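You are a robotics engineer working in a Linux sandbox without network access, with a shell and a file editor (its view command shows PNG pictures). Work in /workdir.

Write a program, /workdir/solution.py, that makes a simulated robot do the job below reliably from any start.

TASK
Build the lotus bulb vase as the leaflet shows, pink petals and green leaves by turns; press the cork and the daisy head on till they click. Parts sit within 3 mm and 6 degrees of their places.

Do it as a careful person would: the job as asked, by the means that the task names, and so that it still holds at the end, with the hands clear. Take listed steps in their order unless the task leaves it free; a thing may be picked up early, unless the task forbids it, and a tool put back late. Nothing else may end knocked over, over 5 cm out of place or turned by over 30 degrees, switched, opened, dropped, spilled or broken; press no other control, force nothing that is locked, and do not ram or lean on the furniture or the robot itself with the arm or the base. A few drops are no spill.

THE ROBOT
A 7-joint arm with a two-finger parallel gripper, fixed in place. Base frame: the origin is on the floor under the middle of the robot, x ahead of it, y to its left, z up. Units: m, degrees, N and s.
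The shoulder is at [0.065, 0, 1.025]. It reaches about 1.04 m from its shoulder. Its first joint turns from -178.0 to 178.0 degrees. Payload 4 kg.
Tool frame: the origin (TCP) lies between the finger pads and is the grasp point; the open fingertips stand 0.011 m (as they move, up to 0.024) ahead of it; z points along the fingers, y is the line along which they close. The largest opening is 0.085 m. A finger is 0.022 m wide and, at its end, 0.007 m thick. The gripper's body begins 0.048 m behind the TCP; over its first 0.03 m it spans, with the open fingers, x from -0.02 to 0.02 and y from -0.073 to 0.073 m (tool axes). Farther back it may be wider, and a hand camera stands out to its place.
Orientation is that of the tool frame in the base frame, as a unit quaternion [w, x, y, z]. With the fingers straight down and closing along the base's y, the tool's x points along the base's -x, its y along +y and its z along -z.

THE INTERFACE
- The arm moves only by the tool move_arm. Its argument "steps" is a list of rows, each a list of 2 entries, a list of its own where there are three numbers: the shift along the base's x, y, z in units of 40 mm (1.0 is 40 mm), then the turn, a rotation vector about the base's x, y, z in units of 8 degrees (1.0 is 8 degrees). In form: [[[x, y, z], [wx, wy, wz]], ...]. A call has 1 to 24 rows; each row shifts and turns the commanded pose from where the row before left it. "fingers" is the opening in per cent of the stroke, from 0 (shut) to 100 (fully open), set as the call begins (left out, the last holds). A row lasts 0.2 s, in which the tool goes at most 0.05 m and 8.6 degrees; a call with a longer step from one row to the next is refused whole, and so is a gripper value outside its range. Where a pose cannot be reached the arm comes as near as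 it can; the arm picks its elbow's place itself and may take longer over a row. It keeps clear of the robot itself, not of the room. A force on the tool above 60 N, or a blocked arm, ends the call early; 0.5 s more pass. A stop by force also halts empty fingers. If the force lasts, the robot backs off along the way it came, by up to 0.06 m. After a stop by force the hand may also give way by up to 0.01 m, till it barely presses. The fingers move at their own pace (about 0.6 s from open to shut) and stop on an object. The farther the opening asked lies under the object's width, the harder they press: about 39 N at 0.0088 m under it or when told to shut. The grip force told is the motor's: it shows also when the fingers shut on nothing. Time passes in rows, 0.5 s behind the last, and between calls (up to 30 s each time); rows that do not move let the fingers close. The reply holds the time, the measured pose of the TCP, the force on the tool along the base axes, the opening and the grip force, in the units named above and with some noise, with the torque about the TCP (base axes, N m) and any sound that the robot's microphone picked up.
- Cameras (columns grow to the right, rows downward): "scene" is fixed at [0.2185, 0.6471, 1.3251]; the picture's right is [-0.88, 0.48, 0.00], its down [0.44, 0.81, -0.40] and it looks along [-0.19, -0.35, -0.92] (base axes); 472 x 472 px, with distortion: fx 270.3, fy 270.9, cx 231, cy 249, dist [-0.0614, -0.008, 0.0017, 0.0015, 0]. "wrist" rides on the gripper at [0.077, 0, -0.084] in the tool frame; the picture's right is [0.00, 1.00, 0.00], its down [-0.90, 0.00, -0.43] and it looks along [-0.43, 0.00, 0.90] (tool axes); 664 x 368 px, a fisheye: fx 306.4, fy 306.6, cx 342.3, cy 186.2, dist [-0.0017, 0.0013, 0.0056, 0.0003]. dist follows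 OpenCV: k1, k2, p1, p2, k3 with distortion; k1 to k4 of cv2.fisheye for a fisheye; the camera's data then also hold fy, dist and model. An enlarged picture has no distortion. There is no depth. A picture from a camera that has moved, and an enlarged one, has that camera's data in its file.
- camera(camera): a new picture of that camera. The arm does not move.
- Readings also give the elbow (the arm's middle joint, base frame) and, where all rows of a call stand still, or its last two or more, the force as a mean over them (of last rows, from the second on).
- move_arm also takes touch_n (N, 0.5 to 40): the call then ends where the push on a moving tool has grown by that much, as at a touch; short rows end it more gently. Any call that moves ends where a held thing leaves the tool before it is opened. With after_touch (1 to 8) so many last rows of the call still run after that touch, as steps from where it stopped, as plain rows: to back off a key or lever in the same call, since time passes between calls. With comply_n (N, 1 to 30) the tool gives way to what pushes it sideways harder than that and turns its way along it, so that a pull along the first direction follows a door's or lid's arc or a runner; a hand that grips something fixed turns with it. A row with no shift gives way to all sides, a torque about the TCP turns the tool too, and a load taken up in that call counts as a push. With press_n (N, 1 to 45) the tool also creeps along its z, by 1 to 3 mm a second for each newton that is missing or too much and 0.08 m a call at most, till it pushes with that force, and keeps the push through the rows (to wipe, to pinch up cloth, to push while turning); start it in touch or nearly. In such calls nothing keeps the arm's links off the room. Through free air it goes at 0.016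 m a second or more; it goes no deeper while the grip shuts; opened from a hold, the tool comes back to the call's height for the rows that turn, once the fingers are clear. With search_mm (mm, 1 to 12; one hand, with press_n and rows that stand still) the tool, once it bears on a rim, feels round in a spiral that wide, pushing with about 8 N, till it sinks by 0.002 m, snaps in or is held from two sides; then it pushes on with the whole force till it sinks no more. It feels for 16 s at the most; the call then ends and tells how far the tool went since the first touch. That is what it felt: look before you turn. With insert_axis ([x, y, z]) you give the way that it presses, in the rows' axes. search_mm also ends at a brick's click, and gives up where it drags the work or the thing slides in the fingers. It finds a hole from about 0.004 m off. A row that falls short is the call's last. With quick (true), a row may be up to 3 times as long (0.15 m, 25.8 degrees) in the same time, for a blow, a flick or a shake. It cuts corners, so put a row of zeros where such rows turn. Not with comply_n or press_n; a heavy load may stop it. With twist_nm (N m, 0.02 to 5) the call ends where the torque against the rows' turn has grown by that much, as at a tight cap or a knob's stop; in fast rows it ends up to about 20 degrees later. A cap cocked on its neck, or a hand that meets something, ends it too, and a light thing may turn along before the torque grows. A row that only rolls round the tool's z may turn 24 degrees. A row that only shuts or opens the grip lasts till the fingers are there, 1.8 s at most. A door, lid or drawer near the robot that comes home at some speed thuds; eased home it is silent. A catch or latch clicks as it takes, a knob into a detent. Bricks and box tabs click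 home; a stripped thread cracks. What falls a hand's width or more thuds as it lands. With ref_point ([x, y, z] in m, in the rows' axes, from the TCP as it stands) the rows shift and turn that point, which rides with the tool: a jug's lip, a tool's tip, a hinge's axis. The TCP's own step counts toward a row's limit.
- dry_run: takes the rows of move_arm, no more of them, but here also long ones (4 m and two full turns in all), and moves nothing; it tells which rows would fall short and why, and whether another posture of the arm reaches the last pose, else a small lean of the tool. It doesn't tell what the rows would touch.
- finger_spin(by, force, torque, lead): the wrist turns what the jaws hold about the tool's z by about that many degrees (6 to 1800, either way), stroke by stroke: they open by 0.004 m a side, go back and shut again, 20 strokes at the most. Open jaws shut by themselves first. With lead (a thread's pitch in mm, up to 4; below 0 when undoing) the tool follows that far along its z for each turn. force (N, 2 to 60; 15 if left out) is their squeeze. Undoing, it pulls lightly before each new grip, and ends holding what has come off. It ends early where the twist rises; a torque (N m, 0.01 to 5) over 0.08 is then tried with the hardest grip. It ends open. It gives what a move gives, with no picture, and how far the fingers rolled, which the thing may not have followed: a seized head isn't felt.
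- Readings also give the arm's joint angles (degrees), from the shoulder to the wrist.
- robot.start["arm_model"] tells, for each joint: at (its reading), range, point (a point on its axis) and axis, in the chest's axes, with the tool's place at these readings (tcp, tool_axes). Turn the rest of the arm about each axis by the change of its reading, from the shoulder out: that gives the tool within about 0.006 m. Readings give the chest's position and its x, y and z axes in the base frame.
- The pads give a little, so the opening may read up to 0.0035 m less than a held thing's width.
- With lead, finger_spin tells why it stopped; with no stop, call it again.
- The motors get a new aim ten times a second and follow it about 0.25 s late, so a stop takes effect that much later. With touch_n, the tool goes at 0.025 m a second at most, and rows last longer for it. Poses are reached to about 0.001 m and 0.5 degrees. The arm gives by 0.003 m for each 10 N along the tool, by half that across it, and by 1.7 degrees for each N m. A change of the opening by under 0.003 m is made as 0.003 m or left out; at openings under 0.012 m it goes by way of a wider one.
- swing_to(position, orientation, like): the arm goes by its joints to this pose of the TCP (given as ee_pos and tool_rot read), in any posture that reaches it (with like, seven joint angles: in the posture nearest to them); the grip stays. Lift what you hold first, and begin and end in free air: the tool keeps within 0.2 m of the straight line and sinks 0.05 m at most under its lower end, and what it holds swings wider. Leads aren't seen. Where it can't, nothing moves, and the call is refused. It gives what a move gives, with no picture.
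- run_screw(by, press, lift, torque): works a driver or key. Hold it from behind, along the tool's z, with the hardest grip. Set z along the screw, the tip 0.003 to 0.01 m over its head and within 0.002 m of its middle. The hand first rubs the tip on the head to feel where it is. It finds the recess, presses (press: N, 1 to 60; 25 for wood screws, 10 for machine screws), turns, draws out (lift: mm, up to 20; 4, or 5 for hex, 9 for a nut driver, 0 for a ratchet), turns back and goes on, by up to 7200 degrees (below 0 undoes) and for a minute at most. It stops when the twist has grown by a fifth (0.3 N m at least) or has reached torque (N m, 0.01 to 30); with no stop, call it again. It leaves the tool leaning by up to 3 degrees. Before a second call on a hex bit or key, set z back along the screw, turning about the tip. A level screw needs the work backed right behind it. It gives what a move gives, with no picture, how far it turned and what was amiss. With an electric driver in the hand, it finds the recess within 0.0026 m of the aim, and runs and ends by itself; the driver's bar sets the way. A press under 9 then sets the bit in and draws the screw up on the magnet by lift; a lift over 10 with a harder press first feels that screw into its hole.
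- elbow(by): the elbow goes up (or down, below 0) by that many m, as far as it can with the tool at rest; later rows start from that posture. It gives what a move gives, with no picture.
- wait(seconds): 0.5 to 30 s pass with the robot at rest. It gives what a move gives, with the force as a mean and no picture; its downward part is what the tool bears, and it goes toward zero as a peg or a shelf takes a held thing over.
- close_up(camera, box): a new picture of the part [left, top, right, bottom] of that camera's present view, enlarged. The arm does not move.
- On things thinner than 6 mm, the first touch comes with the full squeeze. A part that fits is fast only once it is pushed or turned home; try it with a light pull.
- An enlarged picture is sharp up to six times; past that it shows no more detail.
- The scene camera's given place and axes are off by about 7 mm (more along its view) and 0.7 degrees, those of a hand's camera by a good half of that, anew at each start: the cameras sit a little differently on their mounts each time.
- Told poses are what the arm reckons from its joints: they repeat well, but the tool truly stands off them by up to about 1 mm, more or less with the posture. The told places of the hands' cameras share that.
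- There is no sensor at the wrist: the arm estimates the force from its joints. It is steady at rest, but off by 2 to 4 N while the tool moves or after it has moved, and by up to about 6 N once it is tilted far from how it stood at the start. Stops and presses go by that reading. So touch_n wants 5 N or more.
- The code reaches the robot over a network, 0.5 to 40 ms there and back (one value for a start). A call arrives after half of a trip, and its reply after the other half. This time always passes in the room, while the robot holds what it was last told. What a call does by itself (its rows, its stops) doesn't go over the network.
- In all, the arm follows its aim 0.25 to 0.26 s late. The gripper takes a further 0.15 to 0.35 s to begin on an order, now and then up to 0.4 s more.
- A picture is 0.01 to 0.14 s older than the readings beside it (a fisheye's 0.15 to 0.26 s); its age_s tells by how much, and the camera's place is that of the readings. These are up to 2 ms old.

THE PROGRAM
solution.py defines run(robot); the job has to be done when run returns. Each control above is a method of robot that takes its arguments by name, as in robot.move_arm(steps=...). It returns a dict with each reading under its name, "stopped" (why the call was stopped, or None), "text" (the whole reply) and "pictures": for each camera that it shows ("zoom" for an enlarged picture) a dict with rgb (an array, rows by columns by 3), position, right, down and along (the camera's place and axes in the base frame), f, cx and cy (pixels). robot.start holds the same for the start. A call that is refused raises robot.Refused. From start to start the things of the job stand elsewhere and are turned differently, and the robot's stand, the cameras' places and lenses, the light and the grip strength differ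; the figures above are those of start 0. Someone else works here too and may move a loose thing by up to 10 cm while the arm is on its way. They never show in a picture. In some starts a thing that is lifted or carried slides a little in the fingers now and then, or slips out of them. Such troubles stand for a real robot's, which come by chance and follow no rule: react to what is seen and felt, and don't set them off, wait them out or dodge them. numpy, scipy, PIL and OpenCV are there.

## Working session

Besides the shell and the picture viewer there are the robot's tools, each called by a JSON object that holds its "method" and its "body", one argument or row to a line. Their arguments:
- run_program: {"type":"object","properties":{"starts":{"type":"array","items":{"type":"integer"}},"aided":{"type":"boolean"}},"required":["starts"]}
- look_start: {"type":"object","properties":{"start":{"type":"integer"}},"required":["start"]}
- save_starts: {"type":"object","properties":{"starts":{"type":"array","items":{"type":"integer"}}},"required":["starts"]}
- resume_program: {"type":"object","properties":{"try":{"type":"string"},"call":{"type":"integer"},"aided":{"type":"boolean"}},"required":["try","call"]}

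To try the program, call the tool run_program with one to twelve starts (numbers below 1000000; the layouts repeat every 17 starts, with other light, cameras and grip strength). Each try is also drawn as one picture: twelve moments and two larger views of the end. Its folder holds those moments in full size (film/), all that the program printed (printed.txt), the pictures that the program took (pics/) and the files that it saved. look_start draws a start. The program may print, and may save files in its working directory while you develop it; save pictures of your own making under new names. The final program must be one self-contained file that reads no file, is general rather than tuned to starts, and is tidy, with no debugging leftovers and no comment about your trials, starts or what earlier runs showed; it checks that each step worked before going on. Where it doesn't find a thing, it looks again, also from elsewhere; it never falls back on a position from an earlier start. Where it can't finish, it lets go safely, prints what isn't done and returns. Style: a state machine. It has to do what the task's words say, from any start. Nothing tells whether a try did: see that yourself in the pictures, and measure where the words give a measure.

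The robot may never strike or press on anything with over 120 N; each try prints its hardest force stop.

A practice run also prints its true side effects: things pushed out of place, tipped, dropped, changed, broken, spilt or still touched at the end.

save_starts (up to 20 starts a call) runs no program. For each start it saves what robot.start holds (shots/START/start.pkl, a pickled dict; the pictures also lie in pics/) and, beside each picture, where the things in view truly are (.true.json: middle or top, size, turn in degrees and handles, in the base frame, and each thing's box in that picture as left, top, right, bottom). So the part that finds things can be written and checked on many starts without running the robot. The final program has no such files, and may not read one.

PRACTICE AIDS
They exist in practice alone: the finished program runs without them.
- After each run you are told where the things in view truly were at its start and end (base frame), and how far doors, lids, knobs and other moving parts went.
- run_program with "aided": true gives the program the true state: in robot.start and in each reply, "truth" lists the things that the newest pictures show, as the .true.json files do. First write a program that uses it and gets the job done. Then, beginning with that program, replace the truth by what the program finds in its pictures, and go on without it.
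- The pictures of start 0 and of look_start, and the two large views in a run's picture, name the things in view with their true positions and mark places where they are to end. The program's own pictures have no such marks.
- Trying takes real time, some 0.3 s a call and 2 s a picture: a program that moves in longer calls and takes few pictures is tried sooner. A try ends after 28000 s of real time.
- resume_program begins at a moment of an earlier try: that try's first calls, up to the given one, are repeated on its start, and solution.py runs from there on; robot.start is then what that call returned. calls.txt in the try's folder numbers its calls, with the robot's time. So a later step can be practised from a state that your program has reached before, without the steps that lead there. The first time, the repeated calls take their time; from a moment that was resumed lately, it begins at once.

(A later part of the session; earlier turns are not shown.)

{"method": "run_program", "body": {
  "starts": [210,207,201,125,67,89,102,204],
  "aided": true
}}

```text
start 210: the program ran to its end; ended at 419 s after 197 calls; force stops 0; side effects: none; picture: runs/067_start210/film.png
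truly, at the start (base frame, m): slotted lotus disc middle [0.461, 0.296, 0.774], turned -49.0 degrees; pink craft stick petal middle [0.193, 0.478, 0.812], turned 55.0 degrees; green craft stick leaf middle [0.274, 0.422, 0.801], turned 55.0 degrees; pink craft stick petal middle [0.28, 0.515, 0.812], turned 55.0 degrees; green craft stick leaf middle [0.232, 0.451, 0.801], turned 55.0 degrees; pink craft stick petal middle [0.316, 0.393, 0.812], turned 55.0 degrees; green craft stick leaf middle [0.237, 0.545, 0.801], turned 55.0 degrees; pink craft stick petal middle [0.362, 0.458, 0.812], turned 55.0 degrees; green craft stick leaf middle [0.319, 0.488, 0.801], turned 55.0 degrees; large pearl ring middle [0.527, 0.141, 0.779], turned -46.0 degrees; dabbed bulb middle [0.607, 0.21, 0.825], turned -46.0 degrees; small pearl ring middle [0.575, 0.09, 0.778], turned -46.0 degrees; flower stem middle [0.666, 0.17, 0.807], turned -46.0 degrees; cork middle [0.761, 0.136, 0.779], turned 72.0 degrees; daisy head middle [0.73, 0.198, 0.775], turned -53.0 degrees; petal board middle [0.276, 0.469, 0.769], turned -35.0 degrees
truly, at the end (base frame, m): slotted lotus disc middle [0.461, 0.296, 0.774], turned -49.0 degrees; pink craft stick petal middle [0.193, 0.478, 0.812], turned 55.0 degrees; green craft stick leaf middle [0.274, 0.422, 0.801], turned 55.0 degrees; pink craft stick petal middle [0.28, 0.515, 0.812], turned 55.0 degrees; pink craft stick petal middle [0.396, 0.24, 0.761], turned -132.0 degrees; green craft stick leaf middle [0.237, 0.545, 0.801], turned 55.0 degrees; pink craft stick petal middle [0.362, 0.458, 0.812], turned 55.0 degrees; green craft stick leaf middle [0.319, 0.488, 0.801], turned 55.0 degrees; large pearl ring middle [0.527, 0.141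, 0.779], turned -46.0 degrees; dabbed bulb middle [0.607, 0.21, 0.825], turned -46.0 degrees; small pearl ring middle [0.575, 0.09, 0.778], turned -46.0 degrees; cork middle [0.761, 0.136, 0.779], turned 72.0 degrees; daisy head middle [0.73, 0.198, 0.775], turned -53.0 degrees; trimmings board middle [0.604, 0.125, 0.77], turned -46.0 degrees; petal board middle [0.276, 0.469, 0.769], turned -35.0 degrees; lotus leaflet middle [0.635, 0.53, 0.893], turned -44.0 degrees
truly, parts that move: tweezers arm turns from 0 (shut) to 4 (open) degrees: -0 at the start, -0 to -0 on the way, -0 at the end
Not done: large ring, bulb, small ring, cork, petal, petal, petal, petal, leaf, leaf, leaf, leaf, stem, daisy.
334 MB

start 207: the program ran to its end; ended at 1089 s after 572 calls; force stops 0; side effects: none; picture: runs/067_start207/film.png
truly, at the start (base frame, m): slotted lotus disc middle [0.547, 0.317, 0.774], turned -41.0 degrees; pink craft stick petal middle [0.273, 0.476, 0.812], turned 41.0 degrees; green craft stick leaf middle [0.337, 0.402, 0.801], turned 41.0 degrees; pink craft stick petal middle [0.366, 0.491, 0.812], turned 41.0 degrees; green craft stick leaf middle [0.305, 0.44, 0.801], turned 41.0 degrees; pink craft stick petal middle [0.371, 0.363, 0.812], turned 41.0 degrees; green craft stick leaf middle [0.332, 0.53, 0.801], turned 41.0 degrees; pink craft stick petal middle [0.432, 0.415, 0.812], turned 41.0 degrees; green craft stick leaf middle [0.398, 0.455, 0.801], turned 41.0 degrees; large pearl ring middle [0.587, 0.11, 0.779], turned -46.0 degrees; dabbed bulb middle [0.688, 0.251, 0.823], turned -145.0 degrees; small pearl ring middle [0.636, 0.06, 0.778], turned -46.0 degrees; flower stem middle [0.725, 0.14, 0.807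], turned -46.0 degrees; cork middle [0.646, -0.047, 0.779], turned -32.0 degrees; daisy head middle [0.747, 0.016, 0.779], turned -40.0 degrees; trimmings board middle [0.664, 0.095, 0.77], turned -46.0 degrees
truly, at the end (base frame, m): slotted lotus disc middle [0.547, 0.317, 0.774], turned -41.0 degrees; pink craft stick petal middle [0.273, 0.476, 0.812], turned 41.0 degrees; green craft stick leaf middle [0.337, 0.402, 0.801], turned 41.0 degrees; green craft stick leaf middle [0.305, 0.44, 0.801], turned 41.0 degrees; pink craft stick petal middle [0.371, 0.363, 0.812], turned 41.0 degrees; green craft stick leaf middle [0.332, 0.53, 0.801], turned 41.0 degrees; pink craft stick petal middle [0.45, 0.238, 0.761], turned 33.0 degrees; large pearl ring middle [0.587, 0.11, 0.779], turned -46.0 degrees; dabbed bulb middle [0.688, 0.251, 0.823], turned -145.0 degrees; small pearl ring middle [0.636, 0.06, 0.778], turned -46.0 degrees; flower stem middle [0.725, 0.14, 0.807], turned -46.0 degrees; cork middle [0.646, -0.047, 0.779], turned -32.0 degrees; daisy head middle [0.747, 0.016, 0.779], turned -40.0 degrees; trimmings board middle [0.664, 0.095, 0.77], turned -46.0 degrees; petal board middle [0.351, 0.447, 0.769], turned -49.0 degrees; lotus leaflet middle [0.66, 0.55, 0.893], turned -47.0 degrees
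Not done: large ring, bulb, small ring, cork, petal, petal, petal, petal, leaf, leaf, leaf, leaf, stem, daisy.
323 MB

start 201: the program ran to its end; ended at 223 s after 105 calls; force stops 0; side effects: none; picture: runs/067_start201/film.png
truly, at the start (base frame, m): slotted lotus disc middle [0.392, 0.357, 0.774], turned -38.0 degrees; pink craft stick petal middle [0.143, 0.573, 0.812], turned 46.0 degrees; green craft stick leaf middle [0.213, 0.505, 0.801], turned 46.0 degrees; pink craft stick petal middle [0.235, 0.595, 0.812], turned 46.0 degrees; green craft stick leaf middle [0.177, 0.54, 0.801], turned 46.0 degrees; pink craft stick petal middle [0.25, 0.468, 0.812], turned 46.0 degrees; green craft stick leaf middle [0.198, 0.632, 0.801], turned 46.0 degrees; pink craft stick petal middle [0.306, 0.525, 0.812], turned 46.0 degrees; green craft stick leaf middle [0.269, 0.562, 0.801], turned 46.0 degrees; large pearl ring middle [0.453, 0.2, 0.779], turned -45.0 degrees; dabbed bulb middle [0.682, 0.366, 0.786], turned -53.0 degrees; small pearl ring middle [0.502, 0.15, 0.778], turned -45.0 degrees; flower stem middle [0.591, 0.231, 0.807], turned -45.0 degrees; cork middle [0.38, 0.168, 0.779], turned -129.0 degrees; daisy head middle [0.488, 0.032, 0.771], turned 159.0 degrees; petal board middle [0.223, 0.551, 0.769], turned -44.0 degrees
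truly, at the end (base frame, m): slotted lotus disc middle [0.392, 0.357, 0.774], turned -38.0 degrees; pink craft stick petal middle [0.143, 0.573, 0.812], turned 46.0 degrees; green craft stick leaf middle [0.322, 0.286, 0.769], turned -50.0 degrees; pink craft stick petal middle [0.25, 0.468, 0.812], turned 46.0 degrees; large pearl ring middle [0.453, 0.2, 0.779], turned -45.0 degrees; dabbed bulb middle [0.682, 0.366, 0.786], turned -53.0 degrees; small pearl ring middle [0.502, 0.15, 0.778], turned -45.0 degrees; flower stem middle [0.591, 0.231, 0.807], turned -45.0 degrees; cork middle [0.38, 0.168, 0.779], turned -129.0 degrees; daisy head middle [0.488, 0.032, 0.771], turned 159.0 degrees; trimmings board middle [0.531, 0.185, 0.77], turned -45.0 degrees; petal board middle [0.223, 0.551, 0.769], turned -44.0 degrees; lotus leaflet middle [0.545, 0.6, 0.893], turned -46.0 degrees; tweezers middle [0.769, 0.236, 0.764], turned -45.0 degrees; tweezers arm middle [0.768, 0.224, 0.764], turned to -0.0 degrees (shut 0.0, open 4.0)
truly, parts that move: tweezers arm turns from 0 (shut) to 4 (open) degrees: -0 at the start, -0 to -0 on the way, -0 at the end
Not done: large ring, bulb, small ring, cork, petal, petal, petal, petal, leaf, leaf, leaf, leaf, stem, daisy.
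317 MB

start 125: the program ran to its end; ended at 371 s after 188 calls; force stops 0; side effects: none; picture: runs/067_start125/film.png
truly, at the start (base frame, m): slotted lotus disc middle [0.461, 0.296, 0.774], turned -49.0 degrees; green craft stick leaf middle [0.274, 0.422, 0.801], turned 55.0 degrees; pink craft stick petal middle [0.28, 0.515, 0.812], turned 55.0 degrees; green craft stick leaf middle [0.233, 0.451, 0.801], turned 55.0 degrees; pink craft stick petal middle [0.316, 0.393, 0.812], turned 55.0 degrees; pink craft stick petal middle [0.362, 0.458, 0.812], turned 55.0 degrees; green craft stick leaf middle [0.319, 0.488, 0.801], turned 55.0 degrees; large pearl ring middle [0.527, 0.141, 0.779], turned -46.0 degrees; dabbed bulb middle [0.607, 0.21, 0.825], turned -46.0 degrees; small pearl ring middle [0.575, 0.09, 0.778], turned -46.0 degrees; cork middle [0.761, 0.136, 0.779], turned 72.0 degrees; daisy head middle [0.73, 0.197, 0.775], turned -53.0 degrees; trimmings board middle [0.604, 0.125, 0.77], turned -46.0 degrees
truly, at the end (base frame, m): slotted lotus disc middle [0.462, 0.296, 0.774], turned -49.0 degrees; green craft stick leaf middle [0.274, 0.422, 0.801], turned 55.0 degrees; pink craft stick petal middle [0.28, 0.515, 0.812], turned 55.0 degrees; pink craft stick petal middle [0.39, 0.225, 0.761], turned -164.0 degrees; pink craft stick petal middle [0.362, 0.458, 0.812], turned 55.0 degrees; green craft stick leaf middle [0.319, 0.488, 0.801], turned 55.0 degrees; dabbed bulb middle [0.607, 0.21, 0.825], turned -46.0 degrees; cork middle [0.761, 0.136, 0.779], turned 72.0 degrees; daisy head middle [0.73, 0.197, 0.775], turned -53.0 degrees; trimmings board middle [0.604, 0.125, 0.77], turned -46.0 degrees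; petal board middle [0.276, 0.469, 0.769], turned -35.0 degrees; lotus leaflet middle [0.635, 0.53, 0.893], turned -44.0 degrees; tweezers middle [0.84, 0.165, 0.764], turned -45.0 degrees
truly, parts that move: tweezers arm turns from 0 (shut) to 4 (open) degrees: -0 at the start, -0 to -0 on the way, -0 at the end
Not done: large ring, bulb, small ring, cork, petal, petal, petal, petal, leaf, leaf, leaf, leaf, stem, daisy.
333 MB

start 67: the program ran to its end; ended at 777 s after 411 calls; force stops 0; side effects: none; picture: runs/067_start67/film.png
truly, at the start (base frame, m): slotted lotus disc middle [0.505, 0.337, 0.774], turned -150.0 degrees; pink craft stick petal middle [0.178, 0.487, 0.812], turned 42.0 degrees; green craft stick leaf middle [0.244, 0.414, 0.801], turned 42.0 degrees; pink craft stick petal middle [0.271, 0.503, 0.812], turned 42.0 degrees; green craft stick leaf middle [0.21, 0.451, 0.801], turned 42.0 degrees; pink craft stick petal middle [0.279, 0.375, 0.812], turned 42.0 degrees; green craft stick leaf middle [0.236, 0.542, 0.801], turned 42.0 degrees; pink craft stick petal middle [0.338, 0.429, 0.812], turned 42.0 degrees; green craft stick leaf middle [0.303, 0.468, 0.801], turned 42.0 degrees; large pearl ring middle [0.528, 0.118, 0.779], turned -43.0 degrees; dabbed bulb middle [0.747, 0.305, 0.786], turned 137.0 degrees; small pearl ring middle [0.579, 0.07, 0.778], turned -43.0 degrees; flower stem middle [0.664, 0.155, 0.807], turned -43.0 degrees; cork middle [0.522, 0.03, 0.779], turned 31.0 degrees; daisy head middle [0.452, 0.092, 0.779], turned -134.0 degrees; trimmings board middle [0.606, 0.106, 0.77], turned -43.0 degrees
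truly, at the end (base frame, m): slotted lotus disc middle [0.505, 0.337, 0.774], turned -150.0 degrees; pink craft stick petal middle [0.177, 0.488, 0.812], turned 42.0 degrees; green craft stick leaf middle [0.241, 0.417, 0.801], turned 42.0 degrees; pink craft stick petal middle [0.27, 0.504, 0.812], turned 42.0 degrees; green craft stick leaf middle [0.208, 0.454, 0.801], turned 42.0 degrees; pink craft stick petal middle [0.274, 0.381, 0.812], turned 42.0 degrees; green craft stick leaf middle [0.235, 0.543, 0.801], turned 42.0 degrees; pink craft stick petal middle [0.429, 0.299, 0.761], turned -153.0 degrees; green craft stick leaf middle [0.302, 0.469, 0.801], turned 42.0 degrees; large pearl ring middle [0.528, 0.118, 0.779], turned -43.0 degrees; dabbed bulb middle [0.747, 0.305, 0.786], turned 137.0 degrees; small pearl ring middle [0.579, 0.07, 0.778], turned -43.0 degrees; flower stem middle [0.664, 0.155, 0.807], turned -43.0 degrees; cork middle [0.522, 0.03, 0.779], turned 31.0 degrees; daisy head middle [0.452, 0.092, 0.779], turned -134.0 degrees; petal board middle [0.255, 0.461, 0.769], turned -48.0 degrees
Not done: large ring, bulb, small ring, cork, petal, petal, petal, petal, leaf, leaf, leaf, leaf, stem, daisy.
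325 MB

start 89: the program ran to its end; ended at 668 s after 346 calls; force stops 0; side effects: none; picture: runs/067_start89/film.png
truly, at the start (base frame, m): slotted lotus disc middle [0.42, 0.47, 0.774], turned -47.0 degrees; pink craft stick petal middle [0.156, 0.682, 0.812], turned 34.0 degrees; green craft stick leaf middle [0.211, 0.601, 0.801], turned 34.0 degrees; pink craft stick petal middle [0.25, 0.686, 0.812], turned 34.0 degrees; green craft stick leaf middle [0.183, 0.642, 0.801], turned 34.0 degrees; pink craft stick petal middle [0.24, 0.558, 0.812], turned 34.0 degrees; green craft stick leaf middle [0.221, 0.729, 0.801], turned 34.0 degrees; pink craft stick petal middle [0.306, 0.603, 0.812], turned 34.0 degrees; green craft stick leaf middle [0.277, 0.646, 0.801], turned 34.0 degrees; large pearl ring middle [0.479, 0.307, 0.779], turned -48.0 degrees; dabbed bulb middle [0.56, 0.374, 0.825], turned -48.0 degrees; small pearl ring middle [0.526, 0.255, 0.778], turned -48.0 degrees; flower stem middle [0.618, 0.332, 0.807], turned -48.0 degrees; cork middle [0.553, 0.141, 0.779], turned -14.0 degrees; daisy head middle [0.718, 0.334, 0.771], turned -32.0 degrees; trimmings board middle [0.556, 0.289, 0.77], turned -48.0 degrees
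truly, at the end (base frame, m): slotted lotus disc middle [0.421, 0.471, 0.774], turned -48.0 degrees; pink craft stick petal middle [0.156, 0.682, 0.812], turned 34.0 degrees; green craft stick leaf middle [0.211, 0.601, 0.801], turned 34.0 degrees; pink craft stick petal middle [0.25, 0.685, 0.812], turned 34.0 degrees; green craft stick leaf middle [0.183, 0.642, 0.801], turned 34.0 degrees; pink craft stick petal middle [0.24, 0.558, 0.812], turned 34.0 degrees; green craft stick leaf middle [0.221, 0.729, 0.801], turned 34.0 degrees; pink craft stick petal middle [0.354, 0.386, 0.772], turned 155.0 degrees; green craft stick leaf middle [0.277, 0.646, 0.801], turned 34.0 degrees; large pearl ring middle [0.479, 0.307, 0.779], turned -48.0 degrees; dabbed bulb middle [0.56, 0.374, 0.825], turned -48.0 degrees; small pearl ring middle [0.526, 0.255, 0.778], turned -48.0 degrees; flower stem middle [0.618, 0.332, 0.807], turned -48.0 degrees; cork middle [0.553, 0.141, 0.779], turned -14.0 degrees; daisy head middle [0.718, 0.334, 0.771], turned -32.0 degrees; petal board middle [0.23, 0.644, 0.769], turned -56.0 degrees
Not done: large ring, bulb, small ring, cork, petal, petal, petal, petal, leaf, leaf, leaf, leaf, stem, daisy.
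324 MB

start 102: the program ran to its end; ended at 430 s after 224 calls; force stops 0; side effects: none; picture: runs/067_start102/film.png
truly, at the start (base frame, m): slotted lotus disc middle [0.407, 0.462, 0.774], turned 140.0 degrees; pink craft stick petal middle [0.111, 0.598, 0.812], turned 48.0 degrees; green craft stick leaf middle [0.184, 0.532, 0.801], turned 48.0 degrees; pink craft stick petal middle [0.202, 0.624, 0.812], turned 48.0 degrees; green craft stick leaf middle [0.147, 0.566, 0.801], turned 48.0 degrees; pink craft stick petal middle [0.222, 0.498, 0.812], turned 48.0 degrees; green craft stick leaf middle [0.163, 0.659, 0.801], turned 48.0 degrees; pink craft stick petal middle [0.276, 0.557, 0.812], turned 48.0 degrees; green craft stick leaf middle [0.237, 0.592, 0.801], turned 48.0 degrees; large pearl ring middle [0.46, 0.269, 0.779], turned -45.0 degrees; dabbed bulb middle [0.566, 0.405, 0.823], turned 107.0 degrees; small pearl ring middle [0.509, 0.219, 0.778], turned -45.0 degrees; flower stem middle [0.597, 0.301, 0.807], turned -45.0 degrees; cork middle [0.663, 0.171, 0.772], turned 66.0 degrees; daisy head middle [0.435, 0.157, 0.775], turned 100.0 degrees; trimmings board middle [0.537, 0.255, 0.77], turned -45.0 degrees
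truly, at the end (base frame, m): slotted lotus disc middle [0.473, 0.507, 0.774], turned 140.0 degrees; pink craft stick petal middle [0.111, 0.598, 0.812], turned 48.0 degrees; green craft stick leaf middle [0.184, 0.532, 0.801], turned 48.0 degrees; pink craft stick petal middle [0.202, 0.624, 0.812], turned 48.0 degrees; pink craft stick petal middle [0.222, 0.498, 0.812], turned 48.0 degrees; green craft stick leaf middle [0.163, 0.659, 0.801], turned 48.0 degrees; pink craft stick petal middle [0.276, 0.557, 0.812], turned 48.0 degrees; green craft stick leaf middle [0.395, 0.395, 0.761], turned 93.0 degrees; large pearl ring middle [0.46, 0.269, 0.779], turned -45.0 degrees; dabbed bulb middle [0.566, 0.405, 0.823], turned 107.0 degrees; small pearl ring middle [0.509, 0.219, 0.778], turned -45.0 degrees; flower stem middle [0.597, 0.301, 0.807], turned -45.0 degrees; cork middle [0.663, 0.171, 0.772], turned 66.0 degrees; daisy head middle [0.435, 0.157, 0.775], turned 100.0 degrees; trimmings board middle [0.537, 0.255, 0.77], turned -45.0 degrees; petal board middle [0.192, 0.579, 0.769], turned -42.0 degrees
Not done: large ring, bulb, small ring, cork, petal, petal, petal, petal, leaf, leaf, leaf, leaf, stem, daisy.
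332 MB

start 204: the program ran to its end; ended at 180 s after 85 calls; force stops 0; side effects: none; picture: runs/067_start204/film.png
truly, at the start (base frame, m): slotted lotus disc middle [0.408, 0.462, 0.774], turned 140.0 degrees; pink craft stick petal middle [0.111, 0.598, 0.812], turned 48.0 degrees; green craft stick leaf middle [0.184, 0.532, 0.801], turned 48.0 degrees; pink craft stick petal middle [0.202, 0.624, 0.812], turned 48.0 degrees; green craft stick leaf middle [0.147, 0.566, 0.801], turned 48.0 degrees; pink craft stick petal middle [0.223, 0.497, 0.812], turned 48.0 degrees; green craft stick leaf middle [0.163, 0.659, 0.801], turned 48.0 degrees; pink craft stick petal middle [0.276, 0.557, 0.812], turned 48.0 degrees; green craft stick leaf middle [0.237, 0.592, 0.801], turned 48.0 degrees; large pearl ring middle [0.46, 0.269, 0.779], turned -45.0 degrees; dabbed bulb middle [0.566, 0.405, 0.823], turned 107.0 degrees; small pearl ring middle [0.509, 0.219, 0.778], turned -45.0 degrees; flower stem middle [0.598, 0.301, 0.807], turned -45.0 degrees; cork middle [0.663, 0.171, 0.772], turned 66.0 degrees; daisy head middle [0.435, 0.157, 0.775], turned 100.0 degrees; petal board middle [0.192, 0.579, 0.769], turned -42.0 degrees
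truly, at the end (base frame, m): slotted lotus disc middle [0.408, 0.462, 0.774], turned 140.0 degrees; pink craft stick petal middle [0.111, 0.598, 0.812], turned 48.0 degrees; green craft stick leaf middle [0.184, 0.532, 0.801], turned 48.0 degrees; pink craft stick petal middle [0.202, 0.624, 0.812], turned 48.0 degrees; pink craft stick petal middle [0.223, 0.497, 0.812], turned 48.0 degrees; green craft stick leaf middle [0.163, 0.659, 0.801], turned 48.0 degrees; pink craft stick petal middle [0.321, 0.376, 0.761], turned 53.0 degrees; large pearl ring middle [0.46, 0.269, 0.779], turned -45.0 degrees; dabbed bulb middle [0.566, 0.405, 0.823], turned 107.0 degrees; small pearl ring middle [0.509, 0.219, 0.778], turned -45.0 degrees; flower stem middle [0.598, 0.301, 0.807], turned -45.0 degrees; cork middle [0.663, 0.171, 0.772], turned 66.0 degrees; daisy head middle [0.435, 0.157, 0.775], turned 100.0 degrees; petal board middle [0.192, 0.579, 0.769], turned -42.0 degrees; trimmings board middle [0.537, 0.255, 0.77], turned -45.0 degrees
Not done: large ring, bulb, small ring, cork, petal, petal, petal, petal, leaf, leaf, leaf, leaf, stem, daisy.
321 MB
```

```bash
cd /workdir && ls runs | tail -15 && cat dev/pinch_test.py
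```

```text
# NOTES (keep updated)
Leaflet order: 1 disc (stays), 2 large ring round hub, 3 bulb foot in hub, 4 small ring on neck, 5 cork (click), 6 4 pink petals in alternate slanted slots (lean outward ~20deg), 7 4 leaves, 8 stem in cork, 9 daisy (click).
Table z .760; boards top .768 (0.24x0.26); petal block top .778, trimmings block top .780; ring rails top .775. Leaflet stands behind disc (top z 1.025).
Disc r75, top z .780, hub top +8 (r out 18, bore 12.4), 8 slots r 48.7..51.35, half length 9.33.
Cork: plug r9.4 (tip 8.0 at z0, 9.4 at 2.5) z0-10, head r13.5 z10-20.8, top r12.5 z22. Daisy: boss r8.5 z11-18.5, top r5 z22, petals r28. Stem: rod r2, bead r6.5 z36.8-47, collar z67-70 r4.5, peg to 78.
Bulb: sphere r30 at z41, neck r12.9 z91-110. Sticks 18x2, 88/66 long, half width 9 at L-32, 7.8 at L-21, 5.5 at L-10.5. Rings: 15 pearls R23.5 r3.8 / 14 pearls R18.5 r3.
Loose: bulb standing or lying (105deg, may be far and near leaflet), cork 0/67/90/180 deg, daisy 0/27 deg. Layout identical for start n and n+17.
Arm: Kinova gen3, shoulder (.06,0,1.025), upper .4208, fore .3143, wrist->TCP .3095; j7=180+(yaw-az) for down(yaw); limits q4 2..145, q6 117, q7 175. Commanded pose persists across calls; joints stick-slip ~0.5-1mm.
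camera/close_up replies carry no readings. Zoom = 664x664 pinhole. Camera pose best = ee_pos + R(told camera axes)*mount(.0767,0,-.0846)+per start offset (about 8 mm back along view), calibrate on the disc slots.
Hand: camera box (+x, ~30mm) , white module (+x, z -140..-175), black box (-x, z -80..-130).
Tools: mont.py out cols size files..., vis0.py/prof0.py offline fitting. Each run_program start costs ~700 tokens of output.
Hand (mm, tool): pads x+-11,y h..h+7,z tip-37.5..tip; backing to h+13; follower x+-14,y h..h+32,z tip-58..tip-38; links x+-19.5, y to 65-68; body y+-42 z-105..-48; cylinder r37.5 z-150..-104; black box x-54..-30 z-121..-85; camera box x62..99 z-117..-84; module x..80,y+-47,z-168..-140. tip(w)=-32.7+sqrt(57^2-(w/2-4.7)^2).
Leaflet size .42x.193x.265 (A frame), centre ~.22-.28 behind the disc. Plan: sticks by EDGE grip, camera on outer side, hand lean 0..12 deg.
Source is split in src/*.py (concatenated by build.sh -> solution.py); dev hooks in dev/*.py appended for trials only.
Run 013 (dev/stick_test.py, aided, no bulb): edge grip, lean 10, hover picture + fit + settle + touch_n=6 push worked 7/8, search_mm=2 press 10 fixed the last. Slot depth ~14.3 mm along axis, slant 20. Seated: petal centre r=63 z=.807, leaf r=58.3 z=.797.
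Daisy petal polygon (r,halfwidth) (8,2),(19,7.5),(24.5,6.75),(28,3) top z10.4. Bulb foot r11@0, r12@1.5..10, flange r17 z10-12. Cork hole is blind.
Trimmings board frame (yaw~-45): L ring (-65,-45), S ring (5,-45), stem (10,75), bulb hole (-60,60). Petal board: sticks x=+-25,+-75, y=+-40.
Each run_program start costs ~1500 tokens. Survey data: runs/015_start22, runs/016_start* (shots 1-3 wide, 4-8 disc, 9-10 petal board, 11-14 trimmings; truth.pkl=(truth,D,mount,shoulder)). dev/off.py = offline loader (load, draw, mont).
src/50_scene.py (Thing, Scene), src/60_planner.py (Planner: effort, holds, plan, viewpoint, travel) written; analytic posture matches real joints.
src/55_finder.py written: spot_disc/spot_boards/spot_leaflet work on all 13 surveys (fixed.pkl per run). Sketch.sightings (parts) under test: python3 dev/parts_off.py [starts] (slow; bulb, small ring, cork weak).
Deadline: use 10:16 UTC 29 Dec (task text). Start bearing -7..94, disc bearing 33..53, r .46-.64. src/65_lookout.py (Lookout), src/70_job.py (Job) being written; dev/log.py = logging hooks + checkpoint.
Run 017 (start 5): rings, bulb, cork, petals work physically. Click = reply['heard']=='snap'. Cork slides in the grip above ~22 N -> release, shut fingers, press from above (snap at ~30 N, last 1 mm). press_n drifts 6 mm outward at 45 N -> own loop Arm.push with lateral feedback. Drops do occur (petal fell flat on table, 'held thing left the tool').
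ck.sh MORE RUN:CALL... [dev files] builds a resume build (stops after MORE parts).
066_start205
066_start206
066_start207
066_start208
066_start209
066_start210
066_start211
067_start102
067_start125
067_start201
067_start204
067_start207
067_start210
067_start67
067_start89

import random
def pinch(job, rng, P):
    arm, part, planner = job.arm, job.part, job.planner
    grips = []
    for sign in (-1, 1):
        slant = P['slant']
        rotation = turn(UP, 90) @ turn([0, 1, 0], sign * (90 + slant)) @ hand_turn(0)
        down = np.array([0, -sign * MM, 0])
        grips.append(Grip(hand_at(rotation, P['at'] * MM * UP - down, fingertip(18 * MM), np.sign(sign * slant) * 11 * MM), 18 * MM, 0, down @ rotation))
    costs, hands = planner.holds(part, grips, part.pose, 6 * MM)
    if np.isinf(costs.min()): return 'noplan'
    grip, hand = grips[costs.argmin()], hands[costs.argmin()]
    planner.set_fingers(P['pre'] * MM)
    planner.travel(along(hand, -0.045))
    old = hand
    if not job.lookout.confirm(part): return 'lost'
    hand = part.shape.twin(part.pose, hand @ inverse(grip.hand)) @ grip.hand
    if gap(hand, old)[1] > 12 or gap(hand, old)[0] > .012: return 'moved'
    arm.follow([along(hand, -0.035), along(hand, -0.022)], step=0.01)
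    arm.follow([along(hand, -3 * MM)], step=4 * MM, touch_n=7)
    if not arm.stopped:
        arm.settle(along(hand, -3 * MM), -axis_of(hand), 0.5 * MM)
        arm.follow([hand], step=1.5 * MM, touch_n=7)
    if gap(arm.pose, hand)[0] > 2 * MM: arm.follow([along(hand, -.03)], step=.006); return 'met'
    arm.follow([hand @ frame(origin=P['sink'] * grip.sink)], step=1.5 * MM)
    P['F'] = arm.force[2]; rel = inverse(hand) @ arm.pose; P['roll'] = round(float(np.degrees(turn_of(rel[:3, :3]))[0]), 1); P['dy'] = round(rel[1, 3] * 1e3, 1)
    arm.grip((18 - P['under']) * MM)
    P['w'], P['gf'], P['F2'] = round(arm.opening * 1e3, 1), GF[0], arm.force[2]
    def held(): return GF[0] > 6 and arm.opening > .0145
    res = 'ok'
    if not held(): res = 'miss'
    else:
        up = shifted(hand, 0.024 * UP)
        if not arm.follow([shifted(arm.aim, 0.024 * UP)], step=4 * MM) or not held(): res = 'lift'
        else:
            about = frame(origin=origin(up)); s = 1
            for k in range(2):
                way = [shifted(about @ yawed(a) @ inverse(about) @ up, d * UP) for a, d in ((25, .04), (-25, .0), (20, .04), (0, 0))]
                if not arm.follow(way) or not held(): res = 'slip%d' % k; break
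        if res == 'ok':
            arm.follow([shifted(hand, 2 * MM * UP)], step=4 * MM)
    arm.grip(0.026)
    arm.follow([along(arm.aim, -.03)], step=0.01)
    return res
GF = [0]
_take0 = Arm.take
def _take(self, reply): _take0(self, reply); GF[0] = reply['grasp_force']
Arm.take = _take
def test(job):
    arm, sc, planner = job.arm, job.scene, job.planner
    rng = random.Random(int(abs(origin(sc.disc.pose)).sum() * 1e7)); out = open('pinch.txt', 'w')
    name = rng.choice(['leaf', 'petal'])
    job.part = part = min([p for p in sc.parts if p.name == name and p.pose is not None], key=lambda p: length(origin(p.pose) - origin(sc.disc.pose)))
    job.approach(); job.grasp()
    away = unit((origin(sc.disc.pose) - arm.shoulder) * [1, 1, 0])
    spot = origin(sc.disc.pose) - 0.122 * away - 0.02 * UP
    side = np.cross(UP, away)
    poses = [frame(turn(UP, azimuth(side) + a) @ turn([0, 1, 0], 30) @ turn(UP, b), spot - 0.03 * heading(azimuth(side) + a) + 0.004 * UP) for a in (0, 180) for b in (90, 270)]
    hand = planner.easiest([p @ inverse(job.held) for p in poses], 0.018, (part,))
    job.bring(hand); part.pose, job.held = sc.laid(part.shape, arm.pose @ job.held), None
    arm.grip(0.04); arm.follow([along(arm.aim, -0.04)])
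    part.forget(); job.lookout.search(part, [[part.last]])
    for n in range(TRIALS):
        P = design(rng); P['at'] = P['at'][name == 'petal']
        try: res = pinch(job, rng, P)
        except Setback as e: res = 'setback'
        print(name, res, 'z%.0f' % (sc.floor(part.shape.middle(part.pose)[None])[0] * 1e3), ' '.join('%s=%s' % kv for kv in P.items()), file=out, flush=True)
        if res in ('lost', 'slip0', 'slip1', 'setback'):
            part.forget(); job.lookout.search(part, [[part.last]])
_surv0 = Job.survey
def _surv(self):
    _surv0(self); test(self)
Job.survey = _surv
Job.recover = lambda self, state, trouble: __import__('traceback').print_exception(trouble, limit=-1)
_run1 = run
def run(robot):
    import io, contextlib, resource
    _run1(robot); print(resource.getrusage(resource.RUSAGE_SELF).ru_maxrss // 1024, 'MB')
TRIALS = 30
def design(rng):
    return dict(slant=rng.choice([12, 18, 25, 33]) * rng.choice([-1, 1]), sink=rng.choice([3, 7, 11]), under=rng.choice([2, 4.5, 9]), pre=rng.choice([21.5, 24]), at=rng.choice([(33, 44), (24, 36)]))
```

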